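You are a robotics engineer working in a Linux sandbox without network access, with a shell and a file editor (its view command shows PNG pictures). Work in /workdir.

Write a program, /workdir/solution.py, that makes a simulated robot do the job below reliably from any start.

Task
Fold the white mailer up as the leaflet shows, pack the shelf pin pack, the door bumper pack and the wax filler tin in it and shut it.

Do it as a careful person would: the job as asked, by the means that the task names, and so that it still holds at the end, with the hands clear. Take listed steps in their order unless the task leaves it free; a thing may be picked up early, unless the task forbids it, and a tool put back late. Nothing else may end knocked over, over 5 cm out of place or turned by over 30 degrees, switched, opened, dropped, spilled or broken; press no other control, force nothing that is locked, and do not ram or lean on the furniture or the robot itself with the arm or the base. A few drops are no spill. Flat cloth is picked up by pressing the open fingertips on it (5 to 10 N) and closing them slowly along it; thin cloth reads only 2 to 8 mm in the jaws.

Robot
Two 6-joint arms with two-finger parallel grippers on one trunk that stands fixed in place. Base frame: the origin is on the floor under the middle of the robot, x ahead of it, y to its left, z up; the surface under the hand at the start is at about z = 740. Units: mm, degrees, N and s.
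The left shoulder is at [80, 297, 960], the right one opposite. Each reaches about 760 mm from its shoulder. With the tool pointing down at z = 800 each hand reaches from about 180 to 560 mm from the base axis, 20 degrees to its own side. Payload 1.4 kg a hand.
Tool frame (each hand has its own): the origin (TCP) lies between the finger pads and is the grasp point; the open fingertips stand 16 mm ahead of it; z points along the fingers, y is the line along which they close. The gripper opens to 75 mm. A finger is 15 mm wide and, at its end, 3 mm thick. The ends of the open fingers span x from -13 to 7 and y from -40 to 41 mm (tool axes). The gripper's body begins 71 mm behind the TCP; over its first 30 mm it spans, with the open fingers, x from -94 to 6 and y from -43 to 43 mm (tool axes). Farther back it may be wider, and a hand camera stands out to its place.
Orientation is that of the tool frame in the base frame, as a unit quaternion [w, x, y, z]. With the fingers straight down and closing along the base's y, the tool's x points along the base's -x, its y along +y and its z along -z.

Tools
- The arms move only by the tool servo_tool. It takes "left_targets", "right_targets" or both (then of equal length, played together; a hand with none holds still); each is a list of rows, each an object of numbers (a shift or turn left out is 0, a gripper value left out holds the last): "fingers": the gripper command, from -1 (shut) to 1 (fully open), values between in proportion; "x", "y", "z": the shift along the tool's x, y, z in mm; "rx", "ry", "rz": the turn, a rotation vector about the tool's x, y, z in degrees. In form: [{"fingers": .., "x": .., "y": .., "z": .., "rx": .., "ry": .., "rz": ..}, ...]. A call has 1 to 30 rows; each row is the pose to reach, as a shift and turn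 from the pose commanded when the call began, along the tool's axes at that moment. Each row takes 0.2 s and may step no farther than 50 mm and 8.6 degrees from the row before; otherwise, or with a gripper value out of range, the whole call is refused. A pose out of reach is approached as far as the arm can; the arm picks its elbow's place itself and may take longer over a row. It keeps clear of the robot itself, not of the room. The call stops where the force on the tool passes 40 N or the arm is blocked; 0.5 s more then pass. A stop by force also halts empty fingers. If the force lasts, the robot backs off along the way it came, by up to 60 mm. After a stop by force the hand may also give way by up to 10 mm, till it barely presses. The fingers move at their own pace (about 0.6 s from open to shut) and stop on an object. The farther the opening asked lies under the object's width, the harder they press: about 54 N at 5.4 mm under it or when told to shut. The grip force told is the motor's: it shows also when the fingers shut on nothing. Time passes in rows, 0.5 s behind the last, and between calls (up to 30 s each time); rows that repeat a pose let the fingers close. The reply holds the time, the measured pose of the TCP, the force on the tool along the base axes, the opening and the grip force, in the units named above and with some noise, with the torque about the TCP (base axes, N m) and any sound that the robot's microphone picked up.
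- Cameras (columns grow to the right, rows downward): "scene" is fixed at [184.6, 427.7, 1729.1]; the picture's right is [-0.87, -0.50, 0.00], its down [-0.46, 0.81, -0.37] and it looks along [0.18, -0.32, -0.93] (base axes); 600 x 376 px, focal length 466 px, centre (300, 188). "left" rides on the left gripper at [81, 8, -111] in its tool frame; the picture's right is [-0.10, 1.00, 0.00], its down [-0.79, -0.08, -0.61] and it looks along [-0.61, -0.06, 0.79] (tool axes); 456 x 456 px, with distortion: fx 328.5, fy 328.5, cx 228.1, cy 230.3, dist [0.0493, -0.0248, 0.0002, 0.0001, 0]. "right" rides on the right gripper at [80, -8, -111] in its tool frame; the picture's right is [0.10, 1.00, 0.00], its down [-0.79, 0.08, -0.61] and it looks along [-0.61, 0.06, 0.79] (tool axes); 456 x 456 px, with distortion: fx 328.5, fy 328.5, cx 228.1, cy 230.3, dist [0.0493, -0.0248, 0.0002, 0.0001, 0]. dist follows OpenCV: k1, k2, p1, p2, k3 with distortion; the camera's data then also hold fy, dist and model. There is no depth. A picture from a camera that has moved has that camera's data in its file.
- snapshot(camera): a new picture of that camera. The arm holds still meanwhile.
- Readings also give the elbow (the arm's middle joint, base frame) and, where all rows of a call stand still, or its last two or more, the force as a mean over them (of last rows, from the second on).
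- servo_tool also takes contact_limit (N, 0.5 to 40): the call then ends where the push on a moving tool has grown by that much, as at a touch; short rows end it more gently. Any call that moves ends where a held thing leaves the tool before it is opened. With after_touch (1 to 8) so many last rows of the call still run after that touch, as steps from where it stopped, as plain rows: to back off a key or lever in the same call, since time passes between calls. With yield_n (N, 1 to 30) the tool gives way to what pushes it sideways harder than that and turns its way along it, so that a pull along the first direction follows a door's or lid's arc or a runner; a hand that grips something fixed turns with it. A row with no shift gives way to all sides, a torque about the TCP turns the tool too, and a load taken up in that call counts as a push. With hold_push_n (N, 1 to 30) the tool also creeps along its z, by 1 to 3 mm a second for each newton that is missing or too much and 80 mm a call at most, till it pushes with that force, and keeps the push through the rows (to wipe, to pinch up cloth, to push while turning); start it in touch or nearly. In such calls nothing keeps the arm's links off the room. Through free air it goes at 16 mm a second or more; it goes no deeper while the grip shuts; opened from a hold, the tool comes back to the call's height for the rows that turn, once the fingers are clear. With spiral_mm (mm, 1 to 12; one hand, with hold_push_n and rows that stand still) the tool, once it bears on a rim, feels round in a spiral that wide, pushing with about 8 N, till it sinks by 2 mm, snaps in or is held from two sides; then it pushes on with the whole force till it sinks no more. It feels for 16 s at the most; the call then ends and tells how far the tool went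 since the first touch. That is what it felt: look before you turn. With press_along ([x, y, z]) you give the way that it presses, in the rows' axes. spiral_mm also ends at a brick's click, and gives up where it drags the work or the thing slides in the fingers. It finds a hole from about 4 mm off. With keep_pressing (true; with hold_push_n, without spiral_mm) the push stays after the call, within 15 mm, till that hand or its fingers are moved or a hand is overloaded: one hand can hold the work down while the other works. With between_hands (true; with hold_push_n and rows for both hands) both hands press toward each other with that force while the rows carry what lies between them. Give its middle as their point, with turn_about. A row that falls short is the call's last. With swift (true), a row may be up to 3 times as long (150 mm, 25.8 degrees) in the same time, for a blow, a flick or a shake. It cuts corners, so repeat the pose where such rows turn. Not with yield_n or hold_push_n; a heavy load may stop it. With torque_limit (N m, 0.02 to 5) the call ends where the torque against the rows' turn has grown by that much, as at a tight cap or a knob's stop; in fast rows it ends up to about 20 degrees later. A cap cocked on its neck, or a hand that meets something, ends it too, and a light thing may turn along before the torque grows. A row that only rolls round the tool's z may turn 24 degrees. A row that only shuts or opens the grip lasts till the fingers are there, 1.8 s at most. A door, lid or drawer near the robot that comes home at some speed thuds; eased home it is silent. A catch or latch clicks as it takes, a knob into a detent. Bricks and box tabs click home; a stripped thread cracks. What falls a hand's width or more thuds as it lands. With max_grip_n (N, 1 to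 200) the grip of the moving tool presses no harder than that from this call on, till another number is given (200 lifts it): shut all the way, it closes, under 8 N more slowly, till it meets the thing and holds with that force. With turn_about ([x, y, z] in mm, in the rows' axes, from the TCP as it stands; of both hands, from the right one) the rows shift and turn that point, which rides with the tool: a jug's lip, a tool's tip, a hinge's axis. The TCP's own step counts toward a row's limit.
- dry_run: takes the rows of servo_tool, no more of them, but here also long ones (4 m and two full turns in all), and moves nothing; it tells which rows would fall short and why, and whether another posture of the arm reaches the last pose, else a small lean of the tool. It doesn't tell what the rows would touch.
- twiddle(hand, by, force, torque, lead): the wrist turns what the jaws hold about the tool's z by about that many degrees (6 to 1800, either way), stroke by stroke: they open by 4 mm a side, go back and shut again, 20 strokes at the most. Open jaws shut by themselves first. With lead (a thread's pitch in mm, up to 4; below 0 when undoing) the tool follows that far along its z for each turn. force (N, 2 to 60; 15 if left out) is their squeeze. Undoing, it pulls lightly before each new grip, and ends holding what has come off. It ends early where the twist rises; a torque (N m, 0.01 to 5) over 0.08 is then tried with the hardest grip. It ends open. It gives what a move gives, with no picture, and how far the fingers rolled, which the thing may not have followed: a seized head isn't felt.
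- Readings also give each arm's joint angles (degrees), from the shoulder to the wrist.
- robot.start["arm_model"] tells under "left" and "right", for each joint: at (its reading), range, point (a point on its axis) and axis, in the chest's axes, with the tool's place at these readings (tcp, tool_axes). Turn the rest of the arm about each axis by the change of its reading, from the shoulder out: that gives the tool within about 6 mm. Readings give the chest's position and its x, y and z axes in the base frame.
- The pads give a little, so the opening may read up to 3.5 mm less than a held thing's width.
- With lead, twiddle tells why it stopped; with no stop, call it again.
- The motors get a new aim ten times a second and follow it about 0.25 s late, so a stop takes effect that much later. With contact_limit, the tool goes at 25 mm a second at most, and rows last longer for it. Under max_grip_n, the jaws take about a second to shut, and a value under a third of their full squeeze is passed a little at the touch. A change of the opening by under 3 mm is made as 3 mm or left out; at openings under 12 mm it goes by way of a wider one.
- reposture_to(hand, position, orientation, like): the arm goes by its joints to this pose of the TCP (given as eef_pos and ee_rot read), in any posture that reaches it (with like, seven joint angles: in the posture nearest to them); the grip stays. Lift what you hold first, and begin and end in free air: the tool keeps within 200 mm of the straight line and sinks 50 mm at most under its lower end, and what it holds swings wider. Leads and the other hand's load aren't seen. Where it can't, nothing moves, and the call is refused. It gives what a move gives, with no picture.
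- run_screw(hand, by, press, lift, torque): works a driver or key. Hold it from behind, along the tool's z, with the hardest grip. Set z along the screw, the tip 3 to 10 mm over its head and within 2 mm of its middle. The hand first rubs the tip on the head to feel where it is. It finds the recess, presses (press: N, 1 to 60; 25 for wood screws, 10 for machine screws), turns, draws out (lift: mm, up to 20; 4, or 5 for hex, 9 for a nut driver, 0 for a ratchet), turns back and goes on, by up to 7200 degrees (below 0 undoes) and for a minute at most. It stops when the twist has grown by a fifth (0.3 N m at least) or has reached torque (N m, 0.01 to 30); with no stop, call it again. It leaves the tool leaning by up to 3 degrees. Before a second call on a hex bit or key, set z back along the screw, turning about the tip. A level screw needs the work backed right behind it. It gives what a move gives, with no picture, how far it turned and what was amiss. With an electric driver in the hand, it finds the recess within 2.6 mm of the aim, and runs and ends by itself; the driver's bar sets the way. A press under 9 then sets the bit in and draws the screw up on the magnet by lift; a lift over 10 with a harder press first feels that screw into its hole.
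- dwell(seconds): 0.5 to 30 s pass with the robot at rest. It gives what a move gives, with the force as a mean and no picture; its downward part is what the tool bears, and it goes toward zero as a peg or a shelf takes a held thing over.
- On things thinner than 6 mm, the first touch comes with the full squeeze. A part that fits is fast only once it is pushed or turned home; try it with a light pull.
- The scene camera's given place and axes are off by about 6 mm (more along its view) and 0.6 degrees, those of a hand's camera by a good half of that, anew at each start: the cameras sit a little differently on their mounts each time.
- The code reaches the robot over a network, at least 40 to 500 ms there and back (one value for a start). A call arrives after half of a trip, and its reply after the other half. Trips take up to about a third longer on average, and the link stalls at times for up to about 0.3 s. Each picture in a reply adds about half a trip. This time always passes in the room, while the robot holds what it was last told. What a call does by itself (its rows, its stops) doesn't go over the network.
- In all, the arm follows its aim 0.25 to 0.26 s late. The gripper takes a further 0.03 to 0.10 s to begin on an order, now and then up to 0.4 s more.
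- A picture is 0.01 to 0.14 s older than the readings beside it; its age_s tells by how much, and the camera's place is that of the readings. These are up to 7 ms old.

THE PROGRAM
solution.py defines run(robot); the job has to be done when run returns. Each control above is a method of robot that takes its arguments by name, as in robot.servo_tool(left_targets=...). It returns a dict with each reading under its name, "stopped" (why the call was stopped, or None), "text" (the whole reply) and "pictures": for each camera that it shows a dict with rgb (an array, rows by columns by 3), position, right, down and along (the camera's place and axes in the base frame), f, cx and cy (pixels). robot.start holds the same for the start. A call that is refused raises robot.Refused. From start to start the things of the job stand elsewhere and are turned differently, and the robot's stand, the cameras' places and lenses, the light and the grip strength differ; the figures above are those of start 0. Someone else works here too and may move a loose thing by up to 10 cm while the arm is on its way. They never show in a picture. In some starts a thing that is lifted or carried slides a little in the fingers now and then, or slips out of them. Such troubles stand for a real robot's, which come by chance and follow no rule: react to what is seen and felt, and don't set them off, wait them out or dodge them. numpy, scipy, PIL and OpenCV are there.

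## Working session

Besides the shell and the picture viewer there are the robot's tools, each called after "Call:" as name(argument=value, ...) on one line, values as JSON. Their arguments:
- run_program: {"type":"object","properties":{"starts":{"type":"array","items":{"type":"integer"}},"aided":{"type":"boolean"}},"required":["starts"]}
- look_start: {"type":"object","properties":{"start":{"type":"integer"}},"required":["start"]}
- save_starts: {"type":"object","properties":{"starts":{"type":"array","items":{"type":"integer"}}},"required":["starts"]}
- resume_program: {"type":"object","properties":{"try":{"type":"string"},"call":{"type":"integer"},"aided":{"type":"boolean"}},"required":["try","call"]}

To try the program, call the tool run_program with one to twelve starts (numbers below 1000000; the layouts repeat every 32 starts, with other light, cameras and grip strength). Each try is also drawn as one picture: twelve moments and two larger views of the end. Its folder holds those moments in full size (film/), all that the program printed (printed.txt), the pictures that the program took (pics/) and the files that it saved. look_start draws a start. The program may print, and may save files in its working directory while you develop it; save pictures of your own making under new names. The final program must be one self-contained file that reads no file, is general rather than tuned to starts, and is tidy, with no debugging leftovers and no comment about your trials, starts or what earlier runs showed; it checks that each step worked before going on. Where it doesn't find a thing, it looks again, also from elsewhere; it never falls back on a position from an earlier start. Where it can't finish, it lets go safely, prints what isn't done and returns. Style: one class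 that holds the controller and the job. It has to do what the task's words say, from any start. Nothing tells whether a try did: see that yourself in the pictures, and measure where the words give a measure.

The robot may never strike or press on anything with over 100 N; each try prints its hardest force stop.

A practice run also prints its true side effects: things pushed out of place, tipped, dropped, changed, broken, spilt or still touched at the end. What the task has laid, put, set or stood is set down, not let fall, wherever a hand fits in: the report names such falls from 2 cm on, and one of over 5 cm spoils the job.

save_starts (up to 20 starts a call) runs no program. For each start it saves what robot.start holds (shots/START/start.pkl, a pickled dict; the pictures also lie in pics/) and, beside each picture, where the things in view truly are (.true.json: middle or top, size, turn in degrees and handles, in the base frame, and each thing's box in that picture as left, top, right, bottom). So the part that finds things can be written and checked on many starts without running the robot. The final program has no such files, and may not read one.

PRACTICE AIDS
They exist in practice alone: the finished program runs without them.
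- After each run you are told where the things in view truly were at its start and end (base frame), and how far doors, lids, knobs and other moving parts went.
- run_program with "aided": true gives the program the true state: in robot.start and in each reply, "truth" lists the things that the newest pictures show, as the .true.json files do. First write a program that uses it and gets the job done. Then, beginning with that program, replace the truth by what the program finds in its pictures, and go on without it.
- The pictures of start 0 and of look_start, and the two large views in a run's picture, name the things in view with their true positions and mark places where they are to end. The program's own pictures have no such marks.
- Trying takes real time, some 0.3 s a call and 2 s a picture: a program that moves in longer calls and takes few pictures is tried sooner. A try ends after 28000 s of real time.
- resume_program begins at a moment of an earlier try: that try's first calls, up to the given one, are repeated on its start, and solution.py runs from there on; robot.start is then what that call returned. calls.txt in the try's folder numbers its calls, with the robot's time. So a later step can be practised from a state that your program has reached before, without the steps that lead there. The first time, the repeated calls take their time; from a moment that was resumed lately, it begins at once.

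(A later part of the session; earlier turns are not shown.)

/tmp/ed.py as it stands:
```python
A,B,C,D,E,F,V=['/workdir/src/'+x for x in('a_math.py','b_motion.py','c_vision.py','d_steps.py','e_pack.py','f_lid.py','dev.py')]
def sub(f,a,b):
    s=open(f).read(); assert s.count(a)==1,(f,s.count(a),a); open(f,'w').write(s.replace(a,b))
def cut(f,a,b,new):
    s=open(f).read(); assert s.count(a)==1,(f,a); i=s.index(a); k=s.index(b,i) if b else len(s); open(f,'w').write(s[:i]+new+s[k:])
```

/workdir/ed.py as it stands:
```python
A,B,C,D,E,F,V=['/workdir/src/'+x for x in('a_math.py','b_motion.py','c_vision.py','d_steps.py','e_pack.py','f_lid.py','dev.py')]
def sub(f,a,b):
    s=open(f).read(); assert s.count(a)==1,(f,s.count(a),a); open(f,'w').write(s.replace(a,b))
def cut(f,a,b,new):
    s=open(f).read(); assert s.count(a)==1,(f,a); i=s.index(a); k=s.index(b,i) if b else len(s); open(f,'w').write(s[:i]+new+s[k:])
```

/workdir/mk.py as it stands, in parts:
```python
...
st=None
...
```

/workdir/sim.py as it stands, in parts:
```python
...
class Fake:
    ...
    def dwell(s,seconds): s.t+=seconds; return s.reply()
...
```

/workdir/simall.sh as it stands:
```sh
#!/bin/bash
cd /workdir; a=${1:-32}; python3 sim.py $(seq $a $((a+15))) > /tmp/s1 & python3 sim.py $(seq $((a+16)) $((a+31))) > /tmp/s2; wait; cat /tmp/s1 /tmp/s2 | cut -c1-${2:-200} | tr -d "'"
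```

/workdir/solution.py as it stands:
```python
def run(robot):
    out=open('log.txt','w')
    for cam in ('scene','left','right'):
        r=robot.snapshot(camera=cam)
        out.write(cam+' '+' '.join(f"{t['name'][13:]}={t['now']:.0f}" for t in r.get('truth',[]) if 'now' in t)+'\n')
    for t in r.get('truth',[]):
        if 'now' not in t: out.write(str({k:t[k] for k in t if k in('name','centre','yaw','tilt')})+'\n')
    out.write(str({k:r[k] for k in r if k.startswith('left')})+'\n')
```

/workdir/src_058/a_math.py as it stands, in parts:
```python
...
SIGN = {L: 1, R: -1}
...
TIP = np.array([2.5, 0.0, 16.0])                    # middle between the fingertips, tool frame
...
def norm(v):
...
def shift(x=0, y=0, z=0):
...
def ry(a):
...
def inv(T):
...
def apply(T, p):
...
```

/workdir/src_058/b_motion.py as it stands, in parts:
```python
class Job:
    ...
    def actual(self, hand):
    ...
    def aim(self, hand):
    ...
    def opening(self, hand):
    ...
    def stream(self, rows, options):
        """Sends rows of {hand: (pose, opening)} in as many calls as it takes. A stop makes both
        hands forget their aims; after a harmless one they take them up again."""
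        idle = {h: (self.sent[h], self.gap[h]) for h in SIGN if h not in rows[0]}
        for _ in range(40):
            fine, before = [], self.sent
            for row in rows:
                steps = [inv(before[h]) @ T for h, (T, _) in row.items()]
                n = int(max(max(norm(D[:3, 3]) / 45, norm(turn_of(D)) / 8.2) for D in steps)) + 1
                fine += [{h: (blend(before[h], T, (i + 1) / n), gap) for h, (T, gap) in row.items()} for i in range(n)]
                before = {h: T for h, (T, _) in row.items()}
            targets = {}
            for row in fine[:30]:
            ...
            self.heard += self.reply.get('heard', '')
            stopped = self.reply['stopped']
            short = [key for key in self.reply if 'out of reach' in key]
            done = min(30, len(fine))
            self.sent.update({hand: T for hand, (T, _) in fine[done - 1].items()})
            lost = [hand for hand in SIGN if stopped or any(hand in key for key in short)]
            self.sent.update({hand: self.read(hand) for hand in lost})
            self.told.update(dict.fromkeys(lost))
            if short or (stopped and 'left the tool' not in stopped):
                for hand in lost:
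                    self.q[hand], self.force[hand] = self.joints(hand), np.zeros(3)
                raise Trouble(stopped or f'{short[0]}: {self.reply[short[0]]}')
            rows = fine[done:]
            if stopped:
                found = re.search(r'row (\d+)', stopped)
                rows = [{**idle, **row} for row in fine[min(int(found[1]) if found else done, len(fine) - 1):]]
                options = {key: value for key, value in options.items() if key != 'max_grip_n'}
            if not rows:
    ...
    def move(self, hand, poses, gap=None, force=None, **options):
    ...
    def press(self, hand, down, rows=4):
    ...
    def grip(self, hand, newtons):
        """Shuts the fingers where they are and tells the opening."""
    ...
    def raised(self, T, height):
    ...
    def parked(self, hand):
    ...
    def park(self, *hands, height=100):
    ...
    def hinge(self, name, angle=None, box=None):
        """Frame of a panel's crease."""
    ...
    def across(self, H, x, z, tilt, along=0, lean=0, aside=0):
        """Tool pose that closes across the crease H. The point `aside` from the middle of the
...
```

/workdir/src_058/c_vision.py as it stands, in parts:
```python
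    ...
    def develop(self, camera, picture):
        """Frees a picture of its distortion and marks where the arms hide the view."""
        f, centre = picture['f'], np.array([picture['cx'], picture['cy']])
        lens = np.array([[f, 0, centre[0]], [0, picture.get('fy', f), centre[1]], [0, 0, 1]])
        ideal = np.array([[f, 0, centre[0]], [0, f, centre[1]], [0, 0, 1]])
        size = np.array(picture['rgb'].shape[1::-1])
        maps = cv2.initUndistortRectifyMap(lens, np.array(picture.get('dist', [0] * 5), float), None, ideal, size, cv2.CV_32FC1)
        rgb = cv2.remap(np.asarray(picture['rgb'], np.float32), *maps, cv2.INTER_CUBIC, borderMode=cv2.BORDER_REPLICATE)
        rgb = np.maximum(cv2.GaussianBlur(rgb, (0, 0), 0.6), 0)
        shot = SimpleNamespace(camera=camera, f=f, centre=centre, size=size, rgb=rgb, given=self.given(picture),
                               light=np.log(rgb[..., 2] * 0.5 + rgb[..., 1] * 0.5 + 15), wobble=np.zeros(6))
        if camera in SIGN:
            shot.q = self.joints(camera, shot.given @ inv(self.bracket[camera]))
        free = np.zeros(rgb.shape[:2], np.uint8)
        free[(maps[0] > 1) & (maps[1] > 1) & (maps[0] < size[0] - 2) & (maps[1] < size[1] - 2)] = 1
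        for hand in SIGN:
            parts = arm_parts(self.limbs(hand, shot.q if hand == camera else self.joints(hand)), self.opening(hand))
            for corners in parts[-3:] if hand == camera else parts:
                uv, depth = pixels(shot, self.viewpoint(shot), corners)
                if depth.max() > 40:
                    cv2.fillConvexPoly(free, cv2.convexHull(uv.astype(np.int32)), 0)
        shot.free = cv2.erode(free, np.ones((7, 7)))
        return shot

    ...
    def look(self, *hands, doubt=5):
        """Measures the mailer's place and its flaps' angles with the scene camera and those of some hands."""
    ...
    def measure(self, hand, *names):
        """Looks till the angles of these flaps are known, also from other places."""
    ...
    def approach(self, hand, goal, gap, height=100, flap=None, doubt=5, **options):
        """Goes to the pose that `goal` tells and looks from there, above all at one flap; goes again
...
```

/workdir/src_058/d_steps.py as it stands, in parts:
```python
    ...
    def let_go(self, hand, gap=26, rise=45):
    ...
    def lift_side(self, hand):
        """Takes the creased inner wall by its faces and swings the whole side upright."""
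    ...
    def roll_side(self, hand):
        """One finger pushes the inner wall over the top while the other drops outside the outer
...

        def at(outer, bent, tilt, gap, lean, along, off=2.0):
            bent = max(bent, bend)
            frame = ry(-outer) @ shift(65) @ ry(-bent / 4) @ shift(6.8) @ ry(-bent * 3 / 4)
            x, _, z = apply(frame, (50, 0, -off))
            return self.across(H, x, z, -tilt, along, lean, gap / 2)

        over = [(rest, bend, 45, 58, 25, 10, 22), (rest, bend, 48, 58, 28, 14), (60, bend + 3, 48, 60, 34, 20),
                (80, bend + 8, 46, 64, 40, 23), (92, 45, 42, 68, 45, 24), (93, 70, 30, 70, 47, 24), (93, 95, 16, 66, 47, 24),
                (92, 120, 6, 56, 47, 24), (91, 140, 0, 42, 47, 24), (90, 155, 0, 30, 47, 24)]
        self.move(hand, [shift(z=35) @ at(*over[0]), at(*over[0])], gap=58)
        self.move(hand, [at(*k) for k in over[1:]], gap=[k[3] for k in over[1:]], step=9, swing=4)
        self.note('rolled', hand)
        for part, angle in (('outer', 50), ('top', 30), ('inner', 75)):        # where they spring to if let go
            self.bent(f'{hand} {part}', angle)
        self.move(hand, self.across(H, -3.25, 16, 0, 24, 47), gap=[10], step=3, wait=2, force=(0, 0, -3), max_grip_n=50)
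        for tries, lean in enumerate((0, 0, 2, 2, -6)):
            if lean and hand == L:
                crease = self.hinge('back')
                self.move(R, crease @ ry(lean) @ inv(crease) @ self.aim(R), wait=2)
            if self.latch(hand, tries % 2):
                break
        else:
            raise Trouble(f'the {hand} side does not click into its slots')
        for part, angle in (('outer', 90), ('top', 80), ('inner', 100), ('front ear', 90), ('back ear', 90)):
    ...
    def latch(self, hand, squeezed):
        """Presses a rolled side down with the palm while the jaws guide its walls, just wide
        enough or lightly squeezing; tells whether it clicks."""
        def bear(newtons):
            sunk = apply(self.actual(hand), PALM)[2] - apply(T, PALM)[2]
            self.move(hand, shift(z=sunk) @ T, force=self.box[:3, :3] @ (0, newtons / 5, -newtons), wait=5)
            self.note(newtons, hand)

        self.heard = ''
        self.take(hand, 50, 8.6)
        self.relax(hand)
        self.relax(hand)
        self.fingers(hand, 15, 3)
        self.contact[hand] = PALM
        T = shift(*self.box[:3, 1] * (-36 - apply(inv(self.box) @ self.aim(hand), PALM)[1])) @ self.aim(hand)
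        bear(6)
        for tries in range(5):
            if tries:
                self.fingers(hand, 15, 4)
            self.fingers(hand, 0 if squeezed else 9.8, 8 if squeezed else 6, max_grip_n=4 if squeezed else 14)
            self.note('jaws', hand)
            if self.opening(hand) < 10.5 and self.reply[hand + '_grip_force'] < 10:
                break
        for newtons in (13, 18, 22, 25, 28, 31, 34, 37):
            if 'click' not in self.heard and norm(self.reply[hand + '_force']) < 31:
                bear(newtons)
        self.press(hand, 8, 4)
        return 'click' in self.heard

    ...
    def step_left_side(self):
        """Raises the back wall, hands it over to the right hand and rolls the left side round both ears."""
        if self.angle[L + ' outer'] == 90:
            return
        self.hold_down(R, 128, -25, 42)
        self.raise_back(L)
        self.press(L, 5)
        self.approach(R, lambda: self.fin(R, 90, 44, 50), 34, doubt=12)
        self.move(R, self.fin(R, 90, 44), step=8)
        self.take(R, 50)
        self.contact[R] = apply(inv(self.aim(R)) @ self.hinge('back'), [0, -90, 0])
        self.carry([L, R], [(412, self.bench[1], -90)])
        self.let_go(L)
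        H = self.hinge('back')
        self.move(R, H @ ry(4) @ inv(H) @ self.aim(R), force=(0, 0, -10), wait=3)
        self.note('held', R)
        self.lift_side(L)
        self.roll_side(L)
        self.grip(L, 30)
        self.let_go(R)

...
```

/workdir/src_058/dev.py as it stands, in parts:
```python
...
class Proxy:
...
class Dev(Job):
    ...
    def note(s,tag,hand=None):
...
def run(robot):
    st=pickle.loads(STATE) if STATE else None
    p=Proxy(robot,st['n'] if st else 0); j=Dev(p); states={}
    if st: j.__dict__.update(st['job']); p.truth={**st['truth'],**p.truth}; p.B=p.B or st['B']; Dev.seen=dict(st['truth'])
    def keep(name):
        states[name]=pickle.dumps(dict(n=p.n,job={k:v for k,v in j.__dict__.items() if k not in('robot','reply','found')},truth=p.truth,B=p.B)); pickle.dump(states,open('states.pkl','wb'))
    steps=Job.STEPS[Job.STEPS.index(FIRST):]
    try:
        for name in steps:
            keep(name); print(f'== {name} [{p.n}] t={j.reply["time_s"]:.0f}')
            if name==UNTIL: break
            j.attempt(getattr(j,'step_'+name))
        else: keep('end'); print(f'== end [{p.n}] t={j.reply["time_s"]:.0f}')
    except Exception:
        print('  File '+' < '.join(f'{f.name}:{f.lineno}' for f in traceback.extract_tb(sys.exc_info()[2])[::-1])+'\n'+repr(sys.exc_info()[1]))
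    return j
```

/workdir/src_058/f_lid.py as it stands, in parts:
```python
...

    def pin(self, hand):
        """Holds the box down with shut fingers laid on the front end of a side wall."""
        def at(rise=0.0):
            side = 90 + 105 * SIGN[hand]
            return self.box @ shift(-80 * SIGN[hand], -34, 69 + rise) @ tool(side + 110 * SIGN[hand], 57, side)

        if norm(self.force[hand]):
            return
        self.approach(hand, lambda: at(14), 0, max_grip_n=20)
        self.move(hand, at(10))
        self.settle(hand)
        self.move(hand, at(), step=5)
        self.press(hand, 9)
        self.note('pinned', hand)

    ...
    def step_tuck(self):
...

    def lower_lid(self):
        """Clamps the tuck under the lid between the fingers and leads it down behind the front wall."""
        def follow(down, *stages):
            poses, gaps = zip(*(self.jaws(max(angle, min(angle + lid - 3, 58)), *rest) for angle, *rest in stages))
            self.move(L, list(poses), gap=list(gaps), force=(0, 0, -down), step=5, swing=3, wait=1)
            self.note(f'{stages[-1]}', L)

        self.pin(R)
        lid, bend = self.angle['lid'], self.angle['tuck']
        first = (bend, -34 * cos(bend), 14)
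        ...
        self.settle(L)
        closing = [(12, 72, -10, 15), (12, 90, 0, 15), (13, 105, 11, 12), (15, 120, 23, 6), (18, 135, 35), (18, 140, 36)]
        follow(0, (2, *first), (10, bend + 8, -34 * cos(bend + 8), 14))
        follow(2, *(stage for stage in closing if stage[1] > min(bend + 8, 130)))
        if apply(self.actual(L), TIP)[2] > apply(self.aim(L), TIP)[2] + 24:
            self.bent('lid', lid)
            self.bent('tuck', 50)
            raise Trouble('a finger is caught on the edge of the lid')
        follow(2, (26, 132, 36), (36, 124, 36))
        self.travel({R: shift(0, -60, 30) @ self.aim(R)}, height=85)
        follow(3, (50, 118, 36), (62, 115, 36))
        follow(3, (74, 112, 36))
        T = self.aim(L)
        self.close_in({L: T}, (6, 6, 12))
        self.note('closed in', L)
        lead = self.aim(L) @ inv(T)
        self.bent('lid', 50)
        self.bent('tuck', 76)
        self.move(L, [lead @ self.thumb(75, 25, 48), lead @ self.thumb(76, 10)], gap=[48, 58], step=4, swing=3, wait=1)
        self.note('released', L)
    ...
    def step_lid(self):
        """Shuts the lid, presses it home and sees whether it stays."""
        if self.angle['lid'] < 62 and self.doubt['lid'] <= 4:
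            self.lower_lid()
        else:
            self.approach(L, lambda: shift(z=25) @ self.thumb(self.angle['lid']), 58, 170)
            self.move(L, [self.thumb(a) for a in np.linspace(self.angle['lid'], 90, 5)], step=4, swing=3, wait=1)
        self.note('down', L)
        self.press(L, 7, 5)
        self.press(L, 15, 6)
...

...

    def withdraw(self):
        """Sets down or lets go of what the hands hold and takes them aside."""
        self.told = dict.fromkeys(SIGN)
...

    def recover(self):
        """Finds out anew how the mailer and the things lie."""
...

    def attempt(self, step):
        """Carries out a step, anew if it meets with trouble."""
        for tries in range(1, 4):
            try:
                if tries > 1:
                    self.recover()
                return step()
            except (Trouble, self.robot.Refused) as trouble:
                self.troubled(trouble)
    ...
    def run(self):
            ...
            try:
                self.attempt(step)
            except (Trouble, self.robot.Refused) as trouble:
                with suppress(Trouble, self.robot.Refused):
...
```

```bash
cd /workdir && grep -n "def bent" -A 12 src/c_vision.py && cat > /tmp/p.py <<'E'
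from ed import *
sub(B,'''        idle = {h: (self.sent[h], self.gap[h]) for h in SIGN if h not in rows[0]}
''','''        idle, repeated = {h: (self.sent[h], self.gap[h]) for h in SIGN if h not in rows[0]}, False
''')
sub(B,'''            if short or (stopped and 'left the tool' not in stopped):
''','''            if short and not (stopped or repeated) and all(norm((self.actual(h) - self.aim(h))[:3, 3]) < 25 for h in lost):
                rows, repeated = fine[-1:] * 3, True      # the hand has got there, and only its aim is lost
                continue
            if short or (stopped and 'left the tool' not in stopped):
''')
cut(D,'''        def at(outer, bent, tilt, gap, lean, along, off=2.0):''','''        self.note('rolled', hand)''','''        def at(outer, bent, lean=47, along=24):
            bent = max(bent, bend)
            tilt, gap = (np.interp(bent, (28, 36, 45, 70, 95, 120, 140, 155), values)
                         for values in ((48, 46, 42, 30, 16, 6, 0, 0), (58, 64, 68, 70, 66, 56, 42, 30)))
            x, _, z = apply(ry(-outer) @ shift(65) @ ry(-bent / 4) @ shift(6.8) @ ry(-bent * 3 / 4), (50, 0, -2))
            return self.across(H, x, z, -min(48, tilt + max(0, 90 - outer)), along, lean, gap / 2), gap

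        poses, gaps = zip(at(rest, bend, 28, 14), at(60, bend + 3, 34, 20), at(80, bend + 8, 40, 23), at(92, 45, 45),
                          at(93, 70), at(93, 95), at(92, 120), at(91, 140), at(90, 155))
        beside = H @ shift(22, 0, -4) @ inv(H) @ at(rest, bend, 25, 10)[0]
        self.move(hand, [shift(z=35) @ beside, beside], gap=gaps[0])
        self.move(hand, list(poses), gap=list(gaps), step=9, swing=4)
''')
sub(D,"enumerate((0, 0, 2, 2, -6))","enumerate((0, 0, 2, 2, -6, 2))")
sub(D,"self.opening(hand) < 10.5 and","self.opening(hand) < 11.3 and")
cut(D,'''        """Raises the back wall, hands it over''','''        if self.angle[L + ' outer'] == 90:''','''        """Raises the back wall, hands it over to the right hand and rolls the left side round both ears."""
        def lock():
            self.lift_side(L)
            self.roll_side(L)

        def anew():                                     # without letting the back wall fall
            self.free(L)
            self.press(R, 10)
            self.doubt.update({f'{L} {part}': 20 for part in ('outer', 'top', 'inner')})
            self.look(L, doubt=8)

''')
sub(D,'''        self.lift_side(L)
        self.roll_side(L)
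        self.grip(L, 30)
''','''        self.attempt(lock, anew)
        self.grip(L, 30)
''')
cut(F,'''        for hand in SIGN:
            if not self.parked(hand):
                tip =''','''    def recover(self):''','''        for hand in SIGN:
            if not self.parked(hand):
                self.free(hand)
                self.park(hand, height=0)

''')
sub(F,'''    def withdraw(self):
''','''    def free(self, hand):
        """Lets go of the mailer and lifts the hand out over it."""
        tip = apply(inv(self.box) @ self.aim(hand), TIP)
        with suppress(Trouble):
            self.let_go(hand, 75 if tip[2] > 72 else min(75, self.opening(hand) + 22))
        for height in (120, 180, 235) if norm(tip[:2]) < 130 else (120,):
            with suppress(Trouble):
                self.move(hand, self.raised(self.aim(hand), height), step=15)

    def withdraw(self):
''')
sub(F,'''    def attempt(self, step):
        """Carries out a step, anew if it meets with trouble."""''','''    def attempt(self, step, mend):
        """Carries out a step; if it meets with trouble, mends matters and does it again."""''')
sub(F,'''                    self.recover()
                return step()''','''                    mend()
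                return step()''')
sub(F,"self.attempt(step)\n","self.attempt(step, self.recover)\n")
sub(V,"j.attempt(getattr(j,'step_'+name))","j.attempt(getattr(j,'step_'+name),j.recover)")
sub(F,"min(angle + lid - 3, 58)","min(angle + lid - 3, 38)")
sub(F,"follow(2, (26, 132, 36), (36, 124, 36))","follow(2, (26, 136, 36), (36, 132, 36))")
sub(F,"follow(3, (50, 118, 36), (62, 115, 36))","follow(3, (50, 130, 36), (62, 128, 36))")
sub(F,"follow(3, (74, 112, 36))","follow(3, (68, 124, 36), (74, 112, 36))")
sub(F,'''    def lower_lid(self):
''','''    def open_lid(self):
        """Bends a half shut lid back up, with one finger before the edge of the tuck."""
        def at(lid, before=0):
            H = self.hinge('tuck', {**self.angle, 'lid': lid})
            edge, tilt = apply(ry(-self.angle['tuck']), (57, 0, 0))[::2], np.interp(lid, (0, 50), (8, 30))
            return self.across(H, *edge, tilt - lid - 90, 0, 32, 37.5 - before) @ shift(z=26)

        self.approach(L, lambda: at(self.angle['lid'], 14) @ shift(z=-50), 75, 215)
        start = self.angle['lid']
        self.move(L, [at(start, 14)] + [at(lid) for lid in np.linspace(start, 22, 4)], step=10, swing=4)
        self.note('opened', L)
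        self.bent('lid', 22)
        self.pin(R)
        self.move(L, [at(lid) for lid in np.linspace(14, -26, 6)], step=12, swing=4)
        self.note('opened', L)
        self.dwell(8)
        self.move(L, [at(lid) for lid in np.linspace(-14, 28, 5)] + [at(28, 8) @ shift(z=-55)], step=14)
        self.bent('lid', 14)
        self.doubt['tuck'] = 16
        self.measure(L, 'lid', 'tuck')

    def lower_lid(self):
''')
sub(F,'''self.doubt['lid'] <= 4:
            self.lower_lid()''','''self.doubt['lid'] <= 4:
            if self.angle['lid'] > 27:
                self.open_lid()
            self.step_tuck()
            self.lower_lid()''')
E
python3 /tmp/p.py; cat > ex/inj2.py <<'E'

_jaws=Job.jaws
def jaws(s,lid,bend,depth,*a):
    if lid>=45 and not getattr(s,'reopened',0): bend=84; depth=30
    return _jaws(s,lid,bend,depth,*a)
Dev.jaws=jaws
_rec=Job.recover
def rec(s): s.reopened=1; _rec(s)
Dev.recover=rec
E
sed -n 70,140p sim.py
```

```text
131:    def bent(self, name, angle, doubt=12):
132-        self.angle[name], self.doubt[name] = angle, doubt
133-
134-    def fix(self, name, angle):
135-        self.angle[name] = angle
136-        self.doubt.pop(name, None)
137-
138-    def look(self, *hands, doubt=5):
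139-        """Measures the mailer's place and its flaps' angles with the scene camera and those of some hands."""
140-        return self.study([self.shoot(camera) for camera in ('scene', *hands)], doubt)
141-
142-    def study(self, shots, doubt):
143-        """Fits the mailer to pictures; searches round its last place if it matches poorly there.
def shoot(j,c): f.pics+=1; return SimpleNamespace(camera=c)
def study(j,shots,doubt):
    for k in j.doubt: j.doubt[k]=2
    return 0.8
def sight(j,name,*a,**k): t=f.items[name]; j.things[name]=(*t['centre'][:2],t['yaw']); return True
def calibrate(j):
    j.park(L,R); j.box=flat(*f.B0)
    if N>31:
        g=np.random.default_rng(N)
        for h in SIGN: j.error[h][6:12]=np.clip(g.normal(size=6),-1.9,1.9)*(.6,.5,.5,2.8,2.2,3); j.stand[h]=j.footing(h)
    for h in SIGN: n=len(j.survey(h)); j.park(h); f.worst('views',n)
    return []
def draw(j,name,spot): Job.draw(j,name,spot); f.items[name]['centre']=[*spot,749]; G['print']('DRAW')
Dev.draw=draw
Dev.table_edge=lambda j,shots: f.E
LY=[-185,-235,-235,-185,-185,-185,-185,-185,-335,-285,-335,-285,-185,-285,-185,-185,-235,-285,-235,-285,-335,-135,-235,-235,-285,-285,-185,-235,-285,-135,-285,-185]
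Dev.table_side=lambda j,shots: max(-237,LY[N%32]+9)
Dev.shoot,Dev.study,Dev.sight,Dev.calibrate=shoot,study,sight,calibrate
EDGE=pickle.load(open('edge.pkl','rb'))
LIM={'room':0,'lean':-3.5,'clear':3,'table':7,'panel':4,'views':6}
for N in map(int,sys.argv[1:] or [18]):
    th={t['name']:t for g in glob.glob(f'shots/{N%32}/pics/*.true.json') for t in json.load(open(g))['things']}
    if N%32==29: th[TIN]=dict(centre=[360,-20,749],yaw=0,size=[48,48,18])
    f=Fake(pickle.load(open(f'shots/{N%32}/start.pkl','rb')),[*th['white mailer']['centre'][:2],th['white mailer']['yaw']],{k:t for k,t in th.items() if k in SIZES})
    f.E=EDGE[N%32]
    at=G['LOG'].tell(); G['run'](f); t=open('/tmp/simlog%d.txt'%__import__('os').getpid()).read()[at:]
    print(f'#{N}',*[l[:150] for l in t.split('\n') if 'TROUBLE' in l][:1],('FAIL' if 'Trouble' in t else t[t.find('  File'):][-400:]) if '  File' in t else 'ok',round(f.t),'y',round(f.job.bench[1]),'draws',t.count('DRAW'),'fetch',[(w[:4],*[round(float(v)) for v in re.findall(r'-?\d+\.\d+',p)]) for w,p in re.findall(r'fetch (\S+) .*? to (.*?) by',t.replace('float64',''))])
    for st,d in f.rep.items():
        o=[f'{k} {v[0]:.0f} ({v[1]} {v[2]});' for k,v in d.items() if v[0]<LIM[k] and not(k=='panel' and v[1].split(':')[0] in('roll_side','pin','bear','latch','follow','step_lid','carry'))]
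        if o: print(f'   {st[5:]:12}',*o)
```

```bash
cd /workdir && python3 mk.py && ./simall.sh 32 150 > /tmp/simout; grep -c " ok " /tmp/simout; grep -E "^ +(lid|left_side|right_side)|FAIL|File" /tmp/simout | sed 's/-\?[0-9]\+ (/(/g' | sort | uniq -c | sort -rn | head; cat > ex/simlid.py <<'E'

_sl=Job.step_lid
def sl(s):
    s.bent('lid',52,2); s.bent('tuck',58,2); s.park(L,R); _sl(s)
Dev.step_lid=sl
E
python3 mk.py -xsimlid && python3 sim.py 32 33 34 45 50 | cut -c1-200 | grep -E "^#|lid"
```

```text
32
#32 ok 994 y 205 draws 0 fetch [('door', 270, -34), ('wax', 430, -84)]
   lid          panel -1 (lower_lid:1825 l tuck body);
#33 ok 966 y 170 draws 2 fetch [('shel', 425, -144), ('shel', 425, -144)]
   lid          panel -1 (lower_lid:1825 l tuck body);
#34 ok 965 y 170 draws 2 fetch [('shel', 475, -84), ('shel', 475, -84)]
   lid          panel -1 (lower_lid:1825 l tuck body);
#45 ok 991 y 170 draws 4 fetch [('door', 515, -185), ('door', 515, -185), ('wax', 515, -185), ('wax', 515, -185)]
   lid          panel -1 (lower_lid:1825 l tuck body);
#50 ok 957 y 170 draws 0 fetch []
   lid          panel -1 (lower_lid:1825 l tuck body);
```

```bash
cd /workdir && sed -n 1825p solution.py; grep -E "^ +lid" /tmp/simout | head -3; python3 mk.py lid '' 058_start190 -xinj2
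```

```text
        self.move(L, [lead @ self.thumb(82), lead @ self.thumb(90)], step=4, swing=3, wait=1)
resume 058_start190 call 545
```

Call:
resume_program(try="058_start190", call=545, aided=true)

```text
start 190: the program crashed; ended at 899 s after 0 calls; force stops 0; side effects: wj mailer right roll is still touched; picture: runs/060_start190/film.png
truly, at the start (base frame, mm): white mailer middle [321.0, 85.0, 741.0], turned -103.0 degrees; shelf pin pack middle [410.0, -210.0, 749.0], turned 120.0 degrees; white mailer inside top [325.0, 84.0, 743.0], turned -103.0 degrees; door bumper pack middle [581.0, -145.0, 748.0], turned 97.0 degrees; wax filler tin middle [260.0, -222.0, 749.0], turned 83.0 degrees; white mailer front wall middle [230.0, 105.0, 741.0], turned to 0.0 degrees (shut 90.0, open 0.0); white mailer right front ear middle [204.0, -9.0, 741.0], turned to -0.0 degrees (shut 90.0, open 0.0); white mailer right outer wall middle [293.0, -38.0, 741.0], turned to 0.0 degrees (shut 90.0, open 0.0); white mailer right wall top middle [285.0, -73.0, 741.0], turned to 0.0 degrees (shut 90.0, open 0.0); white mailer back wall middle [413.0, 64.0, 741.0], turned to -0.0 degrees (shut 90.0, open 0.0); white mailer right back ear middle [385.0, -51.0, 741.0], turned to 0.0 degrees (shut 90.0, open 0.0); white mailer left front ear middle [257.0, 220.0, 741.0], turned to -0.0 degrees (shut 90.0, open 0.0); white mailer left outer wall middle [349.0, 207.0, 741.0], turned to 0.0 degrees (shut 90.0, open 0.0); white mailer right inner wall middle [277.0, -108.0, 741.0], turned to 0.0 degrees (shut 90.0, open 0.0); white mailer left wall top middle [357.0, 242.0, 741.0], turned to 0.0 degrees (shut 90.0, open 0.0); white mailer left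 back ear middle [437.0, 178.0, 741.0], turned to 0.0 degrees (shut 90.0, open 0.0)
truly, at the end (base frame, mm): white mailer middle [379.0, 32.0, 741.0], turned -93.0 degrees; shelf pin pack middle [384.0, 73.0, 752.0], turned 87.0 degrees; white mailer inside top [383.0, 32.0, 743.0], turned -93.0 degrees; door bumper pack middle [358.0, 2.0, 751.0], turned 177.0 degrees; wax filler tin middle [406.0, -7.0, 752.0], turned -2.0 degrees; white mailer right wall top middle [374.0, -58.0, 807.0], turned to 78.8 degrees (shut 90.0, open 0.0); white mailer right front ear middle [340.0, -56.0, 773.0], turned to 89.8 degrees (shut 90.0, open 0.0); white mailer right inner wall middle [374.0, -54.0, 776.0], turned to 100.5 degrees (shut 90.0, open 0.0); white mailer right outer wall middle [374.0, -61.0, 774.0], turned to 89.8 degrees (shut 90.0, open 0.0); white mailer right back ear middle [407.0, -60.0, 773.0], turned to 89.8 degrees (shut 90.0, open 0.0); white mailer tuck flap middle [415.0, 30.0, 946.0], turned to 46.0 degrees (shut 90.0, open 0.0); white mailer right lid wing middle [409.0, -52.0, 866.0], turned to 88.6 degrees (shut 90.0, open 0.0); white mailer front wall middle [317.0, 36.0, 774.0], turned to 89.5 degrees (shut 90.0, open 0.0); white mailer lid middle [438.0, 29.0, 866.0], turned to 1.4 degrees (shut 90.0, open 0.0); white mailer back wall middle [440.0, 29.0, 774.0], turned to 90.4 degrees (shut 90.0, open 0.0); white mailer left lid wing middle [419.0, 112.0, 866.0], turned to 89.3 degrees (shut 90.0, open 0.0)
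truly, parts that move: white mailer front wall turns from 90 (shut) to 0 (open) degrees: 0 at the start, -0.1 to 150 on the way, 89.5 at the end; white mailer right front ear turns from 90 (shut) to 0 (open) degrees: -0 at the start, -34.6 to 153.5 on the way, 89.8 at the end; white mailer right outer wall turns from 90 (shut) to 0 (open) degrees: 0 at the start, -2 to 90.4 on the way, 89.8 at the end; white mailer right wall top turns from 90 (shut) to 0 (open) degrees: 0 at the start, -0.2 to 81.3 on the way, 78.8 at the end; white mailer back wall turns from 90 (shut) to 0 (open) degrees: -0 at the start, -0.4 to 91.2 on the way, 90.4 at the end; white mailer right back ear turns from 90 (shut) to 0 (open) degrees: 0 at the start, 0 to 155.1 on the way, 89.8 at the end; white mailer left front ear turns from 90 (shut) to 0 (open) degrees: -0 at the start, -34.6 to 153.2 on the way, 89.6 at the end; white mailer left outer wall turns from 90 (shut) to 0 (open) degrees: 0 at the start, -0.1 to 90.5 on the way, 89.7 at the end
Traceback (most recent call last):
  File "solution.py", line 2019, in run
    p=Proxy(robot,st['n'] if st else 0); j=Dev(p); states={}
                                           ~~~^^^
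  File "solution.py", line 359, in __init__
    self.bracket = {h: inv(self.read(h)) @ self.given(robot.start['pictures'][h]) for h in SIGN}
                                                      ~~~~~~~~~~~~~~~~~~~~~~~^^^
KeyError: 'left'
```

```bash
cd /workdir && python3 - <<'E'
from ed import *
sub(V,"    p=Proxy(robot,st['n'] if st else 0); j=Dev(p); states={}","    p=Proxy(robot,st['n'] if st else 0)\n    if st: p.start={**robot.start,'pictures':{h:robot.snapshot(camera=h)['pictures'][h] for h in SIGN}}; p.n+=2\n    j=Dev(p); states={}")
E
python3 mk.py lid '' 058_start190 -xinj2
```

```text
resume 058_start190 call 545
```

Call:
resume_program(try="058_start190", call=545, aided=true)

```text
start 190: the program ran to its end; ended at 1112 s after 147 calls; force stops 0; side effects: none; picture: runs/061_start190/film.png
truly, at the start (base frame, mm): white mailer middle [321.0, 85.0, 741.0], turned -103.0 degrees; shelf pin pack middle [410.0, -210.0, 749.0], turned 120.0 degrees; white mailer inside top [325.0, 84.0, 743.0], turned -103.0 degrees; door bumper pack middle [581.0, -145.0, 748.0], turned 97.0 degrees; wax filler tin middle [260.0, -222.0, 749.0], turned 83.0 degrees; white mailer front wall middle [230.0, 105.0, 741.0], turned to 0.0 degrees (shut 90.0, open 0.0); white mailer right front ear middle [204.0, -9.0, 741.0], turned to -0.0 degrees (shut 90.0, open 0.0); white mailer right outer wall middle [293.0, -38.0, 741.0], turned to 0.0 degrees (shut 90.0, open 0.0); white mailer right wall top middle [285.0, -73.0, 741.0], turned to 0.0 degrees (shut 90.0, open 0.0); white mailer back wall middle [413.0, 64.0, 741.0], turned to -0.0 degrees (shut 90.0, open 0.0); white mailer right back ear middle [385.0, -51.0, 741.0], turned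 to 0.0 degrees (shut 90.0, open 0.0); white mailer left front ear middle [257.0, 220.0, 741.0], turned to -0.0 degrees (shut 90.0, open 0.0); white mailer left outer wall middle [349.0, 207.0, 741.0], turned to 0.0 degrees (shut 90.0, open 0.0); white mailer right inner wall middle [277.0, -108.0, 741.0], turned to 0.0 degrees (shut 90.0, open 0.0); white mailer left wall top middle [357.0, 242.0, 741.0], turned to 0.0 degrees (shut 90.0, open 0.0); white mailer left back ear middle [437.0, 178.0, 741.0], turned to 0.0 degrees (shut 90.0, open 0.0)
truly, at the end (base frame, mm): spin cap middle [270.0, -495.0, 755.0], turned 0.0 degrees; spin cap middle [270.0, -561.0, 755.0], turned 0.0 degrees; blue square tile middle [285.0, -400.0, 745.0], turned -90.0 degrees; yellow square tile middle [363.0, -400.0, 745.0], turned -90.0 degrees; black liner middle [400.0, -330.0, 747.0], turned 0.0 degrees; yellow square tile middle [441.0, -400.0, 745.0], turned -90.0 degrees; setting board middle [455.0, -595.0, 766.0], turned -90.0 degrees; black liner middle [400.0, -285.0, 747.0], turned 0.0 degrees; teal oblong tile middle [295.0, -785.0, 745.0], turned 0.0 degrees; blue square tile middle [519.0, -400.0, 745.0], turned -90.0 degrees; white oblong tile middle [423.0, -785.0, 745.0], turned 0.0 degrees; white oblong tile middle [295.0, -863.0, 745.0], turned 0.0 degrees
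truly, parts that move: white mailer front wall turns from 90 (shut) to 0 (open) degrees: 0 at the start, 0 to 91.2 on the way, 89.3 at the end; white mailer right front ear turns from 90 (shut) to 0 (open) degrees: -0 at the start, -0 to 90 on the way, 89.6 at the end; white mailer right outer wall turns from 90 (shut) to 0 (open) degrees: 0 at the start, 0 to 90.4 on the way, 89.7 at the end; white mailer right wall top turns from 90 (shut) to 0 (open) degrees: 0 at the start, 0 to 78.8 on the way, 78.5 at the end; white mailer back wall turns from 90 (shut) to 0 (open) degrees: -0 at the start, -0 to 91.2 on the way, 89.9 at the end; white mailer right back ear turns from 90 (shut) to 0 (open) degrees: 0 at the start, 0 to 90 on the way, 89.6 at the end; white mailer left front ear turns from 90 (shut) to 0 (open) degrees: -0 at the start, -0 to -0 on the way, -0 at the end; white mailer left outer wall turns from 90 (shut) to 0 (open) degrees: 0 at the start, 0 to 89.7 on the way, 89.7 at the end
```

```bash
cd /workdir; cut -c1-190 runs/061_start190/log.txt
```

```text
== lid [547] t=899
[552] (10, np.float64(52.56314865769198), np.float64(-20.66814655818264), 14) l [2 35 208] e[2 3 4] F[0 2 1] g41.2/0 B(379,32,-93,0) back:91 lid:6 tuck:50
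  [553] !! stopped in row 18 (left hand): the held thing left the tool; the comma 
[554] (18, 140, 36) l [1 27 162] e[1 3 14] F[-1 -1 7] g24.9/2 lid:12 tuck:122
[555] (36, 132, 36) l [2 2 142] e[2 4 9] F[0 1 4] g31.4/1 lid:27 tuck:126
[558] (62, 128, 36) l [0 -40 104] e[0 1 1] F[2 3 2] g50.1/2 B(377,34,-93,0) lid:57 tuck:94
[559] (74, 112, 36) l [-1 -50 76] e[-1 -4 -5] F[1 1 3] g50.1/1 lid:74 tuck:87
[561] closed in l [-3 -49 78] e[-7 -9 -10] F[0 -2 1] g49.8/1 tuck:85
[562] released l [-3 -45 85] e[-7 -3 -6] F[-1 -2 2] g58.2/0 B(379,34,-93,0) lid:72 tuck:71
[563] down l [-3 -48 72] e[-7 -3 -4] F[0 -2 6] g58.0/0 lid:84 tuck:63
[565] pressed l [-4 -52 67] e[-7 -7 -9] F[1 0 13] g58.0/0 front:91 lid:87 tuck:49
[570] look step_lid 0.36 lid=91(+38~0) tuck=88(+30~0)  lid:53 tuck:58
  [570] TROUBLE the lid does not stay shut @ step_lid:1851
[573] then l [3 -40 148] e[-2 3 2] F[0 0 -1] g58.2/0
[573] then r [531 -161 206] e[0 -6 6] F[-1 1 -1] g0.0/0
[583] look recover 0.84 e[-3.2 -0.1  0.2] lid=55(+0~2)? tuck=58(+0~20)? 
[586] look recover 0.75 tuck=59(+0~2) 
[588] look recover 0.76 
[601] look open_lid 0.77 e[-3.4  2.5 -0.2] 
[602] opened l [12 4 173] e[-2 1 -4] F[-1 -2 -1] g75.0/0 B(401,26,-90,0)
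[605] look pin 0.60 e[-0.   2.9 -0.2] lid=22(-30~12)  back:90
[609] look pin 0.56 lid=22(-35~12)  B(410,24,-85,0) lid:57
[613] look pin 0.56 lid=22(-36~12)  B(419,22,-80,0) back:90
  [613] TROUBLE the mailer does not stay in its place @ approach:828 pin:1695 open_lid:1783 step_lid:1831
[616] then l [-9 -40 174] e[-2 2 -3] F[-1 -2 -1] g75.0/0 front:91
[616] then r [76 -53 75] e[4 -5 -8] F[0 0 2] g0.0/0
[633] look recover 0.86 e[-3.9 -1.5 -2. ] lid=40(+0~2)? tuck=59(+0~20)?  B(417,16,-77,0) lid:42
[636] look recover 0.75 tuck=59(+0~20) 
[638] look recover 0.74 tuck=59(+0~20) 
[641] look recover 0.75 tuck=55(-4~2) 
[654] look open_lid 0.88 e[-2.2  2.  -0.1] 
[655] opened l [11 2 172] e[-2 -1 -6] F[-2 -2 -1] g75.0/0 B(417,16,-77,3) lid:28
[658] look pin 0.64 lid=22(-4~12)  B(423,20,-78,0) back:89 lid:26
[663] pinned r [80 -30 67] e[0 4 -2] F[0 -2 10] g0.0/1
[664] opened l [13 123 203] e[-1 -2 -3] F[-3 -7 -3] g75.0/0 back:88 lid:-25
[668] look open_lid 0.76 lid=7(+1~2) tuck=65(-0~2)  back:90 lid:6 tuck:65
[673] (10, np.float64(73.20678309335254), np.float64(-9.823227654850381), 14) l [3 19 193] e[3 -2 2] F[1 2 1] g47.3/0 lid:13 tuck:72
[674] (18, 140, 36) l [2 12 152] e[2 -5 7] F[-3 -5 3] g25.2/2 lid:23 tuck:128
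[675] (36, 132, 36) l [3 -12 133] e[3 -8 2] F[0 2 2] g29.4/3 lid:40 tuck:123
[678] (62, 128, 36) l [0 -36 87] e[0 -10 -11] F[1 0 3] g32.8/4 B(426,22,-79,0) lid:70 tuck:115
[679] (74, 112, 36) l [-1 -42 69] e[-1 -6 -9] F[0 2 2] g40.0/1 B(428,22,-79,0) lid:80 tuck:99
[681] closed in l [-4 -38 75] e[-11 -10 -18] F[-1 0 -2] g42.8/0 lid:78
[682] released l [-5 -49 84] e[-11 -9 -14] F[-1 -1 0] g58.8/0
[683] down l [-2 -49 75] e[-9 -6 -8] F[-1 -1 4] g58.8/0 front:90 lid:84 tuck:95
[685] pressed l [-6 -54 62] e[-12 -11 -21] F[2 0 11] g58.8/0 lid:91 tuck:88
[690] look step_lid 0.79 e[ 0.2 -2.6  0.3]  B(425,26,-80,0)
== end [692] t=1112
```

```bash
cd /workdir && python3 - <<'E'
from ed import *
sub(F,"def pin(self, hand):","def pin(self, hand, x=80, y=-34):")
sub(F,"shift(-80 * SIGN[hand], -34, 69 + rise)","shift(-x * SIGN[hand], y, 69 + rise)")
cut(F,"        self.approach(L, lambda: at(self.angle['lid'], 14) @","        self.note('opened', L)\n        self.dwell(8)",'''        self.pin(R, 83, -54)                            # clear of the wing
        self.approach(L, lambda: at(self.angle['lid'], 14) @ shift(z=-50), 75, 215)
        start = self.angle['lid']
        self.bent('lid', 14)
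        self.move(L, [at(start, 14)] + [at(lid) for lid in np.linspace(start, -24, 9)], step=12, swing=4)
''')
sub(F,"        self.bent('lid', 14)\n        self.doubt['tuck'] = 16","        self.doubt['tuck'] = 16")
E
python3 mk.py -xsimlid && python3 sim.py 32 33 34 45 50 | cut -c1-200 | grep -E "^#|lid"; python3 mk.py lid '' 058_start190 -xinj2
```

```text
#32 ok 994 y 205 draws 0 fetch [('door', 270, -34), ('wax', 430, -84)]
   lid          panel -1 (lower_lid:1822 l tuck body);
#33 ok 966 y 170 draws 2 fetch [('shel', 425, -144), ('shel', 425, -144)]
   lid          panel -1 (lower_lid:1822 l tuck body);
#34 ok 965 y 170 draws 2 fetch [('shel', 475, -84), ('shel', 475, -84)]
   lid          panel -1 (lower_lid:1822 l tuck body);
#45 ok 991 y 170 draws 4 fetch [('door', 515, -185), ('door', 515, -185), ('wax', 515, -185), ('wax', 515, -185)]
   lid          panel -1 (lower_lid:1822 l tuck body);
#50 ok 958 y 170 draws 0 fetch []
   lid          panel -1 (lower_lid:1822 l tuck body);
resume 058_start190 call 545
```

Call:
resume_program(try="058_start190", call=545, aided=true)

```text
start 190: the program ran to its end; ended at 1057 s after 97 calls; force stops 0; side effects: none; picture: runs/062_start190/film.png
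truly, at the start (base frame, mm): white mailer middle [321.0, 85.0, 741.0], turned -103.0 degrees; shelf pin pack middle [410.0, -210.0, 749.0], turned 120.0 degrees; white mailer inside top [325.0, 84.0, 743.0], turned -103.0 degrees; door bumper pack middle [581.0, -145.0, 748.0], turned 97.0 degrees; wax filler tin middle [260.0, -222.0, 749.0], turned 83.0 degrees; white mailer front wall middle [230.0, 105.0, 741.0], turned to 0.0 degrees (shut 90.0, open 0.0); white mailer right front ear middle [204.0, -9.0, 741.0], turned to -0.0 degrees (shut 90.0, open 0.0); white mailer right outer wall middle [293.0, -38.0, 741.0], turned to 0.0 degrees (shut 90.0, open 0.0); white mailer right wall top middle [285.0, -73.0, 741.0], turned to 0.0 degrees (shut 90.0, open 0.0); white mailer back wall middle [413.0, 64.0, 741.0], turned to -0.0 degrees (shut 90.0, open 0.0); white mailer right back ear middle [385.0, -51.0, 741.0], turned to 0.0 degrees (shut 90.0, open 0.0); white mailer left front ear middle [257.0, 220.0, 741.0], turned to -0.0 degrees (shut 90.0, open 0.0); white mailer left outer wall middle [349.0, 207.0, 741.0], turned to 0.0 degrees (shut 90.0, open 0.0); white mailer right inner wall middle [277.0, -108.0, 741.0], turned to 0.0 degrees (shut 90.0, open 0.0); white mailer left wall top middle [357.0, 242.0, 741.0], turned to 0.0 degrees (shut 90.0, open 0.0); white mailer left back ear middle [437.0, 178.0, 741.0], turned to 0.0 degrees (shut 90.0, open 0.0)
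truly, at the end (base frame, mm): spin cap middle [270.0, -495.0, 755.0], turned 0.0 degrees; spin cap middle [270.0, -561.0, 755.0], turned 0.0 degrees; blue square tile middle [285.0, -400.0, 745.0], turned -90.0 degrees; yellow square tile middle [363.0, -400.0, 745.0], turned -90.0 degrees; black liner middle [400.0, -330.0, 747.0], turned 0.0 degrees; yellow square tile middle [441.0, -400.0, 745.0], turned -90.0 degrees; setting board middle [455.0, -595.0, 766.0], turned -90.0 degrees; black liner middle [400.0, -285.0, 747.0], turned 0.0 degrees; teal oblong tile middle [295.0, -785.0, 745.0], turned 0.0 degrees; blue square tile middle [519.0, -400.0, 745.0], turned -90.0 degrees; white oblong tile middle [423.0, -785.0, 745.0], turned 0.0 degrees; white oblong tile middle [295.0, -863.0, 745.0], turned 0.0 degrees
truly, parts that move: white mailer front wall turns from 90 (shut) to 0 (open) degrees: 0 at the start, 0 to 91.2 on the way, 89.2 at the end; white mailer right front ear turns from 90 (shut) to 0 (open) degrees: -0 at the start, -0 to 90 on the way, 89.6 at the end; white mailer right outer wall turns from 90 (shut) to 0 (open) degrees: 0 at the start, 0 to 90.4 on the way, 89.7 at the end; white mailer right wall top turns from 90 (shut) to 0 (open) degrees: 0 at the start, 0 to 78.9 on the way, 78.7 at the end; white mailer back wall turns from 90 (shut) to 0 (open) degrees: -0 at the start, -0 to 91.2 on the way, 90 at the end; white mailer right back ear turns from 90 (shut) to 0 (open) degrees: 0 at the start, 0 to 89.8 on the way, 89.6 at the end; white mailer left front ear turns from 90 (shut) to 0 (open) degrees: -0 at the start, -0 to -0 on the way, -0 at the end; white mailer left outer wall turns from 90 (shut) to 0 (open) degrees: 0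 at the start, 0 to 89.7 on the way, 89.7 at the end
```

```bash
cd /workdir; sed -n '/TROUBLE/,$p' runs/062_start190/log.txt | cut -c1-190; grep "(18, 140" runs/05[4-8]*/log.txt | sed 's/.*36) l//' | awk '{print}' | cut -c1-90 | head -60
```

```text
  [569] TROUBLE the lid does not stay shut @ step_lid:1848
[572] then l [2 -41 149] e[3 1 5] F[1 3 -1] g58.2/0 B(378,37,-93,0) lid:53 tuck:58
[572] then r [532 -155 200] e[1 1 0] F[-1 -1 -1] g0.0/0
[582] look recover 0.83 e[-3.7 -0.3  0.3] lid=55(+0~2)? tuck=58(+0~20)? 
[585] look recover 0.76 e[-2.5 -2.4 -0.2] tuck=59(+1~2) 
[587] look recover 0.76 e[-2.6 -2.4 -0.2] 
[599] look pin 0.73 
[604] pinned r [82 -49 67] e[-1 5 -2] F[2 -2 12] g0.0/0
[608] look open_lid 0.70 e[-3.4  2.3  0. ] 
[610] opened l [16 113 201] e[2 -5 -6] F[-2 -6 -2] g75.0/0 B(388,31,-99,0) front:91 back:88 lid:-17 tuck:63
[614] look open_lid 0.49 e[5.5 7.8 0.1] lid=14(+6~12) tuck=59(-6~16)  back:90 lid:8 tuck:65
[617] look open_lid 0.67 lid=9(+1~2) tuck=66(+1~2) 
[622] (10, np.float64(73.93180004848506), np.float64(-9.410566350443698), 14) l [1 17 193] e[1 -1 4] F[0 3 1] g47.0/0 lid:14 tuck:70
  [623] !! stopped in row 14 (left hand): the held thing left the tool; the comma 
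[624] (18, 140, 36) l [0 11 151] e[0 -5 8] F[-1 -2 4] g27.4/1 lid:22 tuck:126
[625] (36, 132, 36) l [0 -10 134] e[0 -6 3] F[0 2 3] g31.1/2 lid:37
[628] (62, 128, 36) l [-2 -31 94] e[-2 -5 -4] F[1 1 1] g32.2/3 B(393,31,-99,0) lid:64 tuck:121
[629] (74, 112, 36) l [-4 -39 70] e[-4 -4 -8] F[0 1 3] g39.8/2 B(396,32,-100,0) lid:78 tuck:103
[631] closed in l [-3 -37 76] e[-12 -11 -16] F[-1 0 -1] g42.8/0 tuck:100
[632] released l [-3 -45 87] e[-12 -6 -10] F[-1 -3 0] g57.7/0
[633] down l [-2 -44 77] e[-11 -2 -5] F[-1 -1 3] g57.7/0 lid:82 tuck:97
[635] pressed l [-5 -50 62] e[-14 -7 -20] F[1 -1 9] g57.7/0 front:89 lid:91 tuck:89
[640] look step_lid 0.77 e[ 0.7 -2.2  0. ]  B(393,34,-100,0)
== end [642] t=1057
 [5 31 161] e[5 5 13] F[-2 -3 5] g25.4/1 tuck:132
 [4 27 163] e[4 2 14] F[-1 -2 6] g25.6/2 lid:13 tuck:121
 [1 27 157] e[1 3 9] F[0 3 7] g25.7/2 lid:12 tuck:135
 [3 39 182] e[3 16 34] F[-3 -2 13] g27.1/1 back:90 lid:4 tuck:89
 [-2 -35 107] e[-2 -23 -15] F[0 -5 1] g26.4/2 B(453,-1,-98,0) lid:67 rw:100 tuck:73
 [3 29 160] e[3 6 12] F[-1 -1 5] g25.2/2 tuck:132
 [3 25 159] e[3 5 11] F[-1 -3 6] g25.5/2 lid:12 tuck:131
 [4 28 155] e[4 5 7] F[0 -2 4] g26.3/2 tuck:137
 [2 23 162] e[2 -1 14] F[0 1 8] g26.6/1 lid:13 tuck:120
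 [3 22 158] e[3 2 11] F[-2 -3 4] g25.8/2 lid:14 tuck:132
 [4 42 185] e[4 20 37] F[-4 0 14] g27.1/2 back:90 lid:2 tuck:92
 [3 24 160] e[3 3 13] F[0 0 6] g27.0/2 lid:12 tuck:124
 [3 28 160] e[3 5 12] F[-1 1 6] g26.0/2 lid:11 tuck:129
 [3 28 162] e[3 5 14] F[0 0 7] g25.6/2 lid:10 tuck:129
 [3 29 159] e[3 5 11] F[0 -1 4] g27.0/1 lid:11 tuck:129
 [1 30 163] e[1 6 15] F[0 0 6] g25.8/3 lid:10 tuck:123
 [4 29 157] e[4 6 9] F[-2 -3 5] g26.8/2 back:91 lid:10 tuck:129
 [5 28 158] e[5 6 10] F[1 0 5] g26.6/2 back:91 lid:11 tuck:132
 [5 26 165] e[5 2 17] F[-1 -2 5] g26.9/2 lid:13 tuck:115
 [1 27 156] e[1 5 9] F[1 2 6] g25.5/2 lid:12 tuck:135
 [3 29 159] e[3 5 11] F[0 0 6] g26.4/1 lid:11 tuck:129
 [2 30 161] e[2 7 13] F[0 0 6] g25.5/2 B(371,35,-94,0) tuck:133
 [0 26 160] e[0 2 12] F[-1 -2 4] g25.3/1 lid:11 tuck:130
 [6 14 146] e[6 6 7] F[-1 -3 3] g27.0/1 B(366,20,-92,0) lid:20 tuck:139
 [1 25 158] e[1 2 10] F[0 0 6] g25.9/1 lid:12 tuck:128
 [6 28 160] e[6 4 12] F[-3 -3 5] g25.4/4 back:91 lid:12 tuck:124
 [2 35 152] e[2 12 5] F[1 -1 6] g25.5/2 B(375,35,-95,0) back:91 tuck:142
 [1 27 161] e[1 5 13] F[0 1 6] g25.3/1 lid:12 tuck:125
 [2 30 164] e[2 7 15] F[0 2 8] g25.1/2 lid:10 tuck:129
 [3 24 160] e[3 0 12] F[-1 -2 6] g25.2/4 lid:14 tuck:124
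 [2 6 145] e[2 1 8] F[0 -1 6] g25.8/2 lid:28 tuck:132
 [7 28 159] e[7 5 11] F[-1 -4 4] g25.4/2 lid:10 tuck:136
 [6 31 156] e[6 7 8] F[-1 -3 2] g25.4/1 lid:8 tuck:140
 [1 24 160] e[1 1 11] F[-2 -4 4] g27.0/2 back:91 lid:12 tuck:123
 [2 26 161] e[2 2 13] F[0 0 6] g26.7/1 lid:12 tuck:121
 [4 9 149] e[4 0 9] F[-2 -4 4] g26.0/1 lid:24 tuck:128
 [4 31 159] e[4 7 11] F[0 0 6] g25.1/3 lid:9 tuck:134
 [1 27 162] e[1 3 15] F[-1 -2 6] g26.6/0 back:91 lid:10 tuck:121
 [3 28 164] e[3 4 16] F[0 -1 7] g27.1/2 lid:11 tuck:116
 [1 25 162] e[1 2 14] F[-1 -2 8] g26.8/1 tuck:123 lid:12
 [2 25 159] e[2 1 11] F[-1 -1 6] g25.8/2 lid:13 tuck:129
 [3 33 158] e[3 9 10] F[1 2 5] g25.3/1 lid:10 tuck:135
 [4 27 157] e[4 4 9] F[-1 -3 6] g25.8/2 lid:12 tuck:129
 [4 28 156] e[4 4 8] F[1 0 5] g26.7/2 lid:12 tuck:134
 [3 27 162] e[3 4 14] F[-1 -1 6] g25.6/2 lid:13 tuck:120
 [2 25 162] e[2 2 14] F[0 -1 5] g26.4/1 lid:11 tuck:128
 [3 28 159] e[3 4 11] F[0 1 5] g25.3/2 back:91 lid:12 tuck:130
 [2 25 161] e[2 1 13] F[0 -1 7] g27.2/1 back:91 lid:13 tuck:118
```

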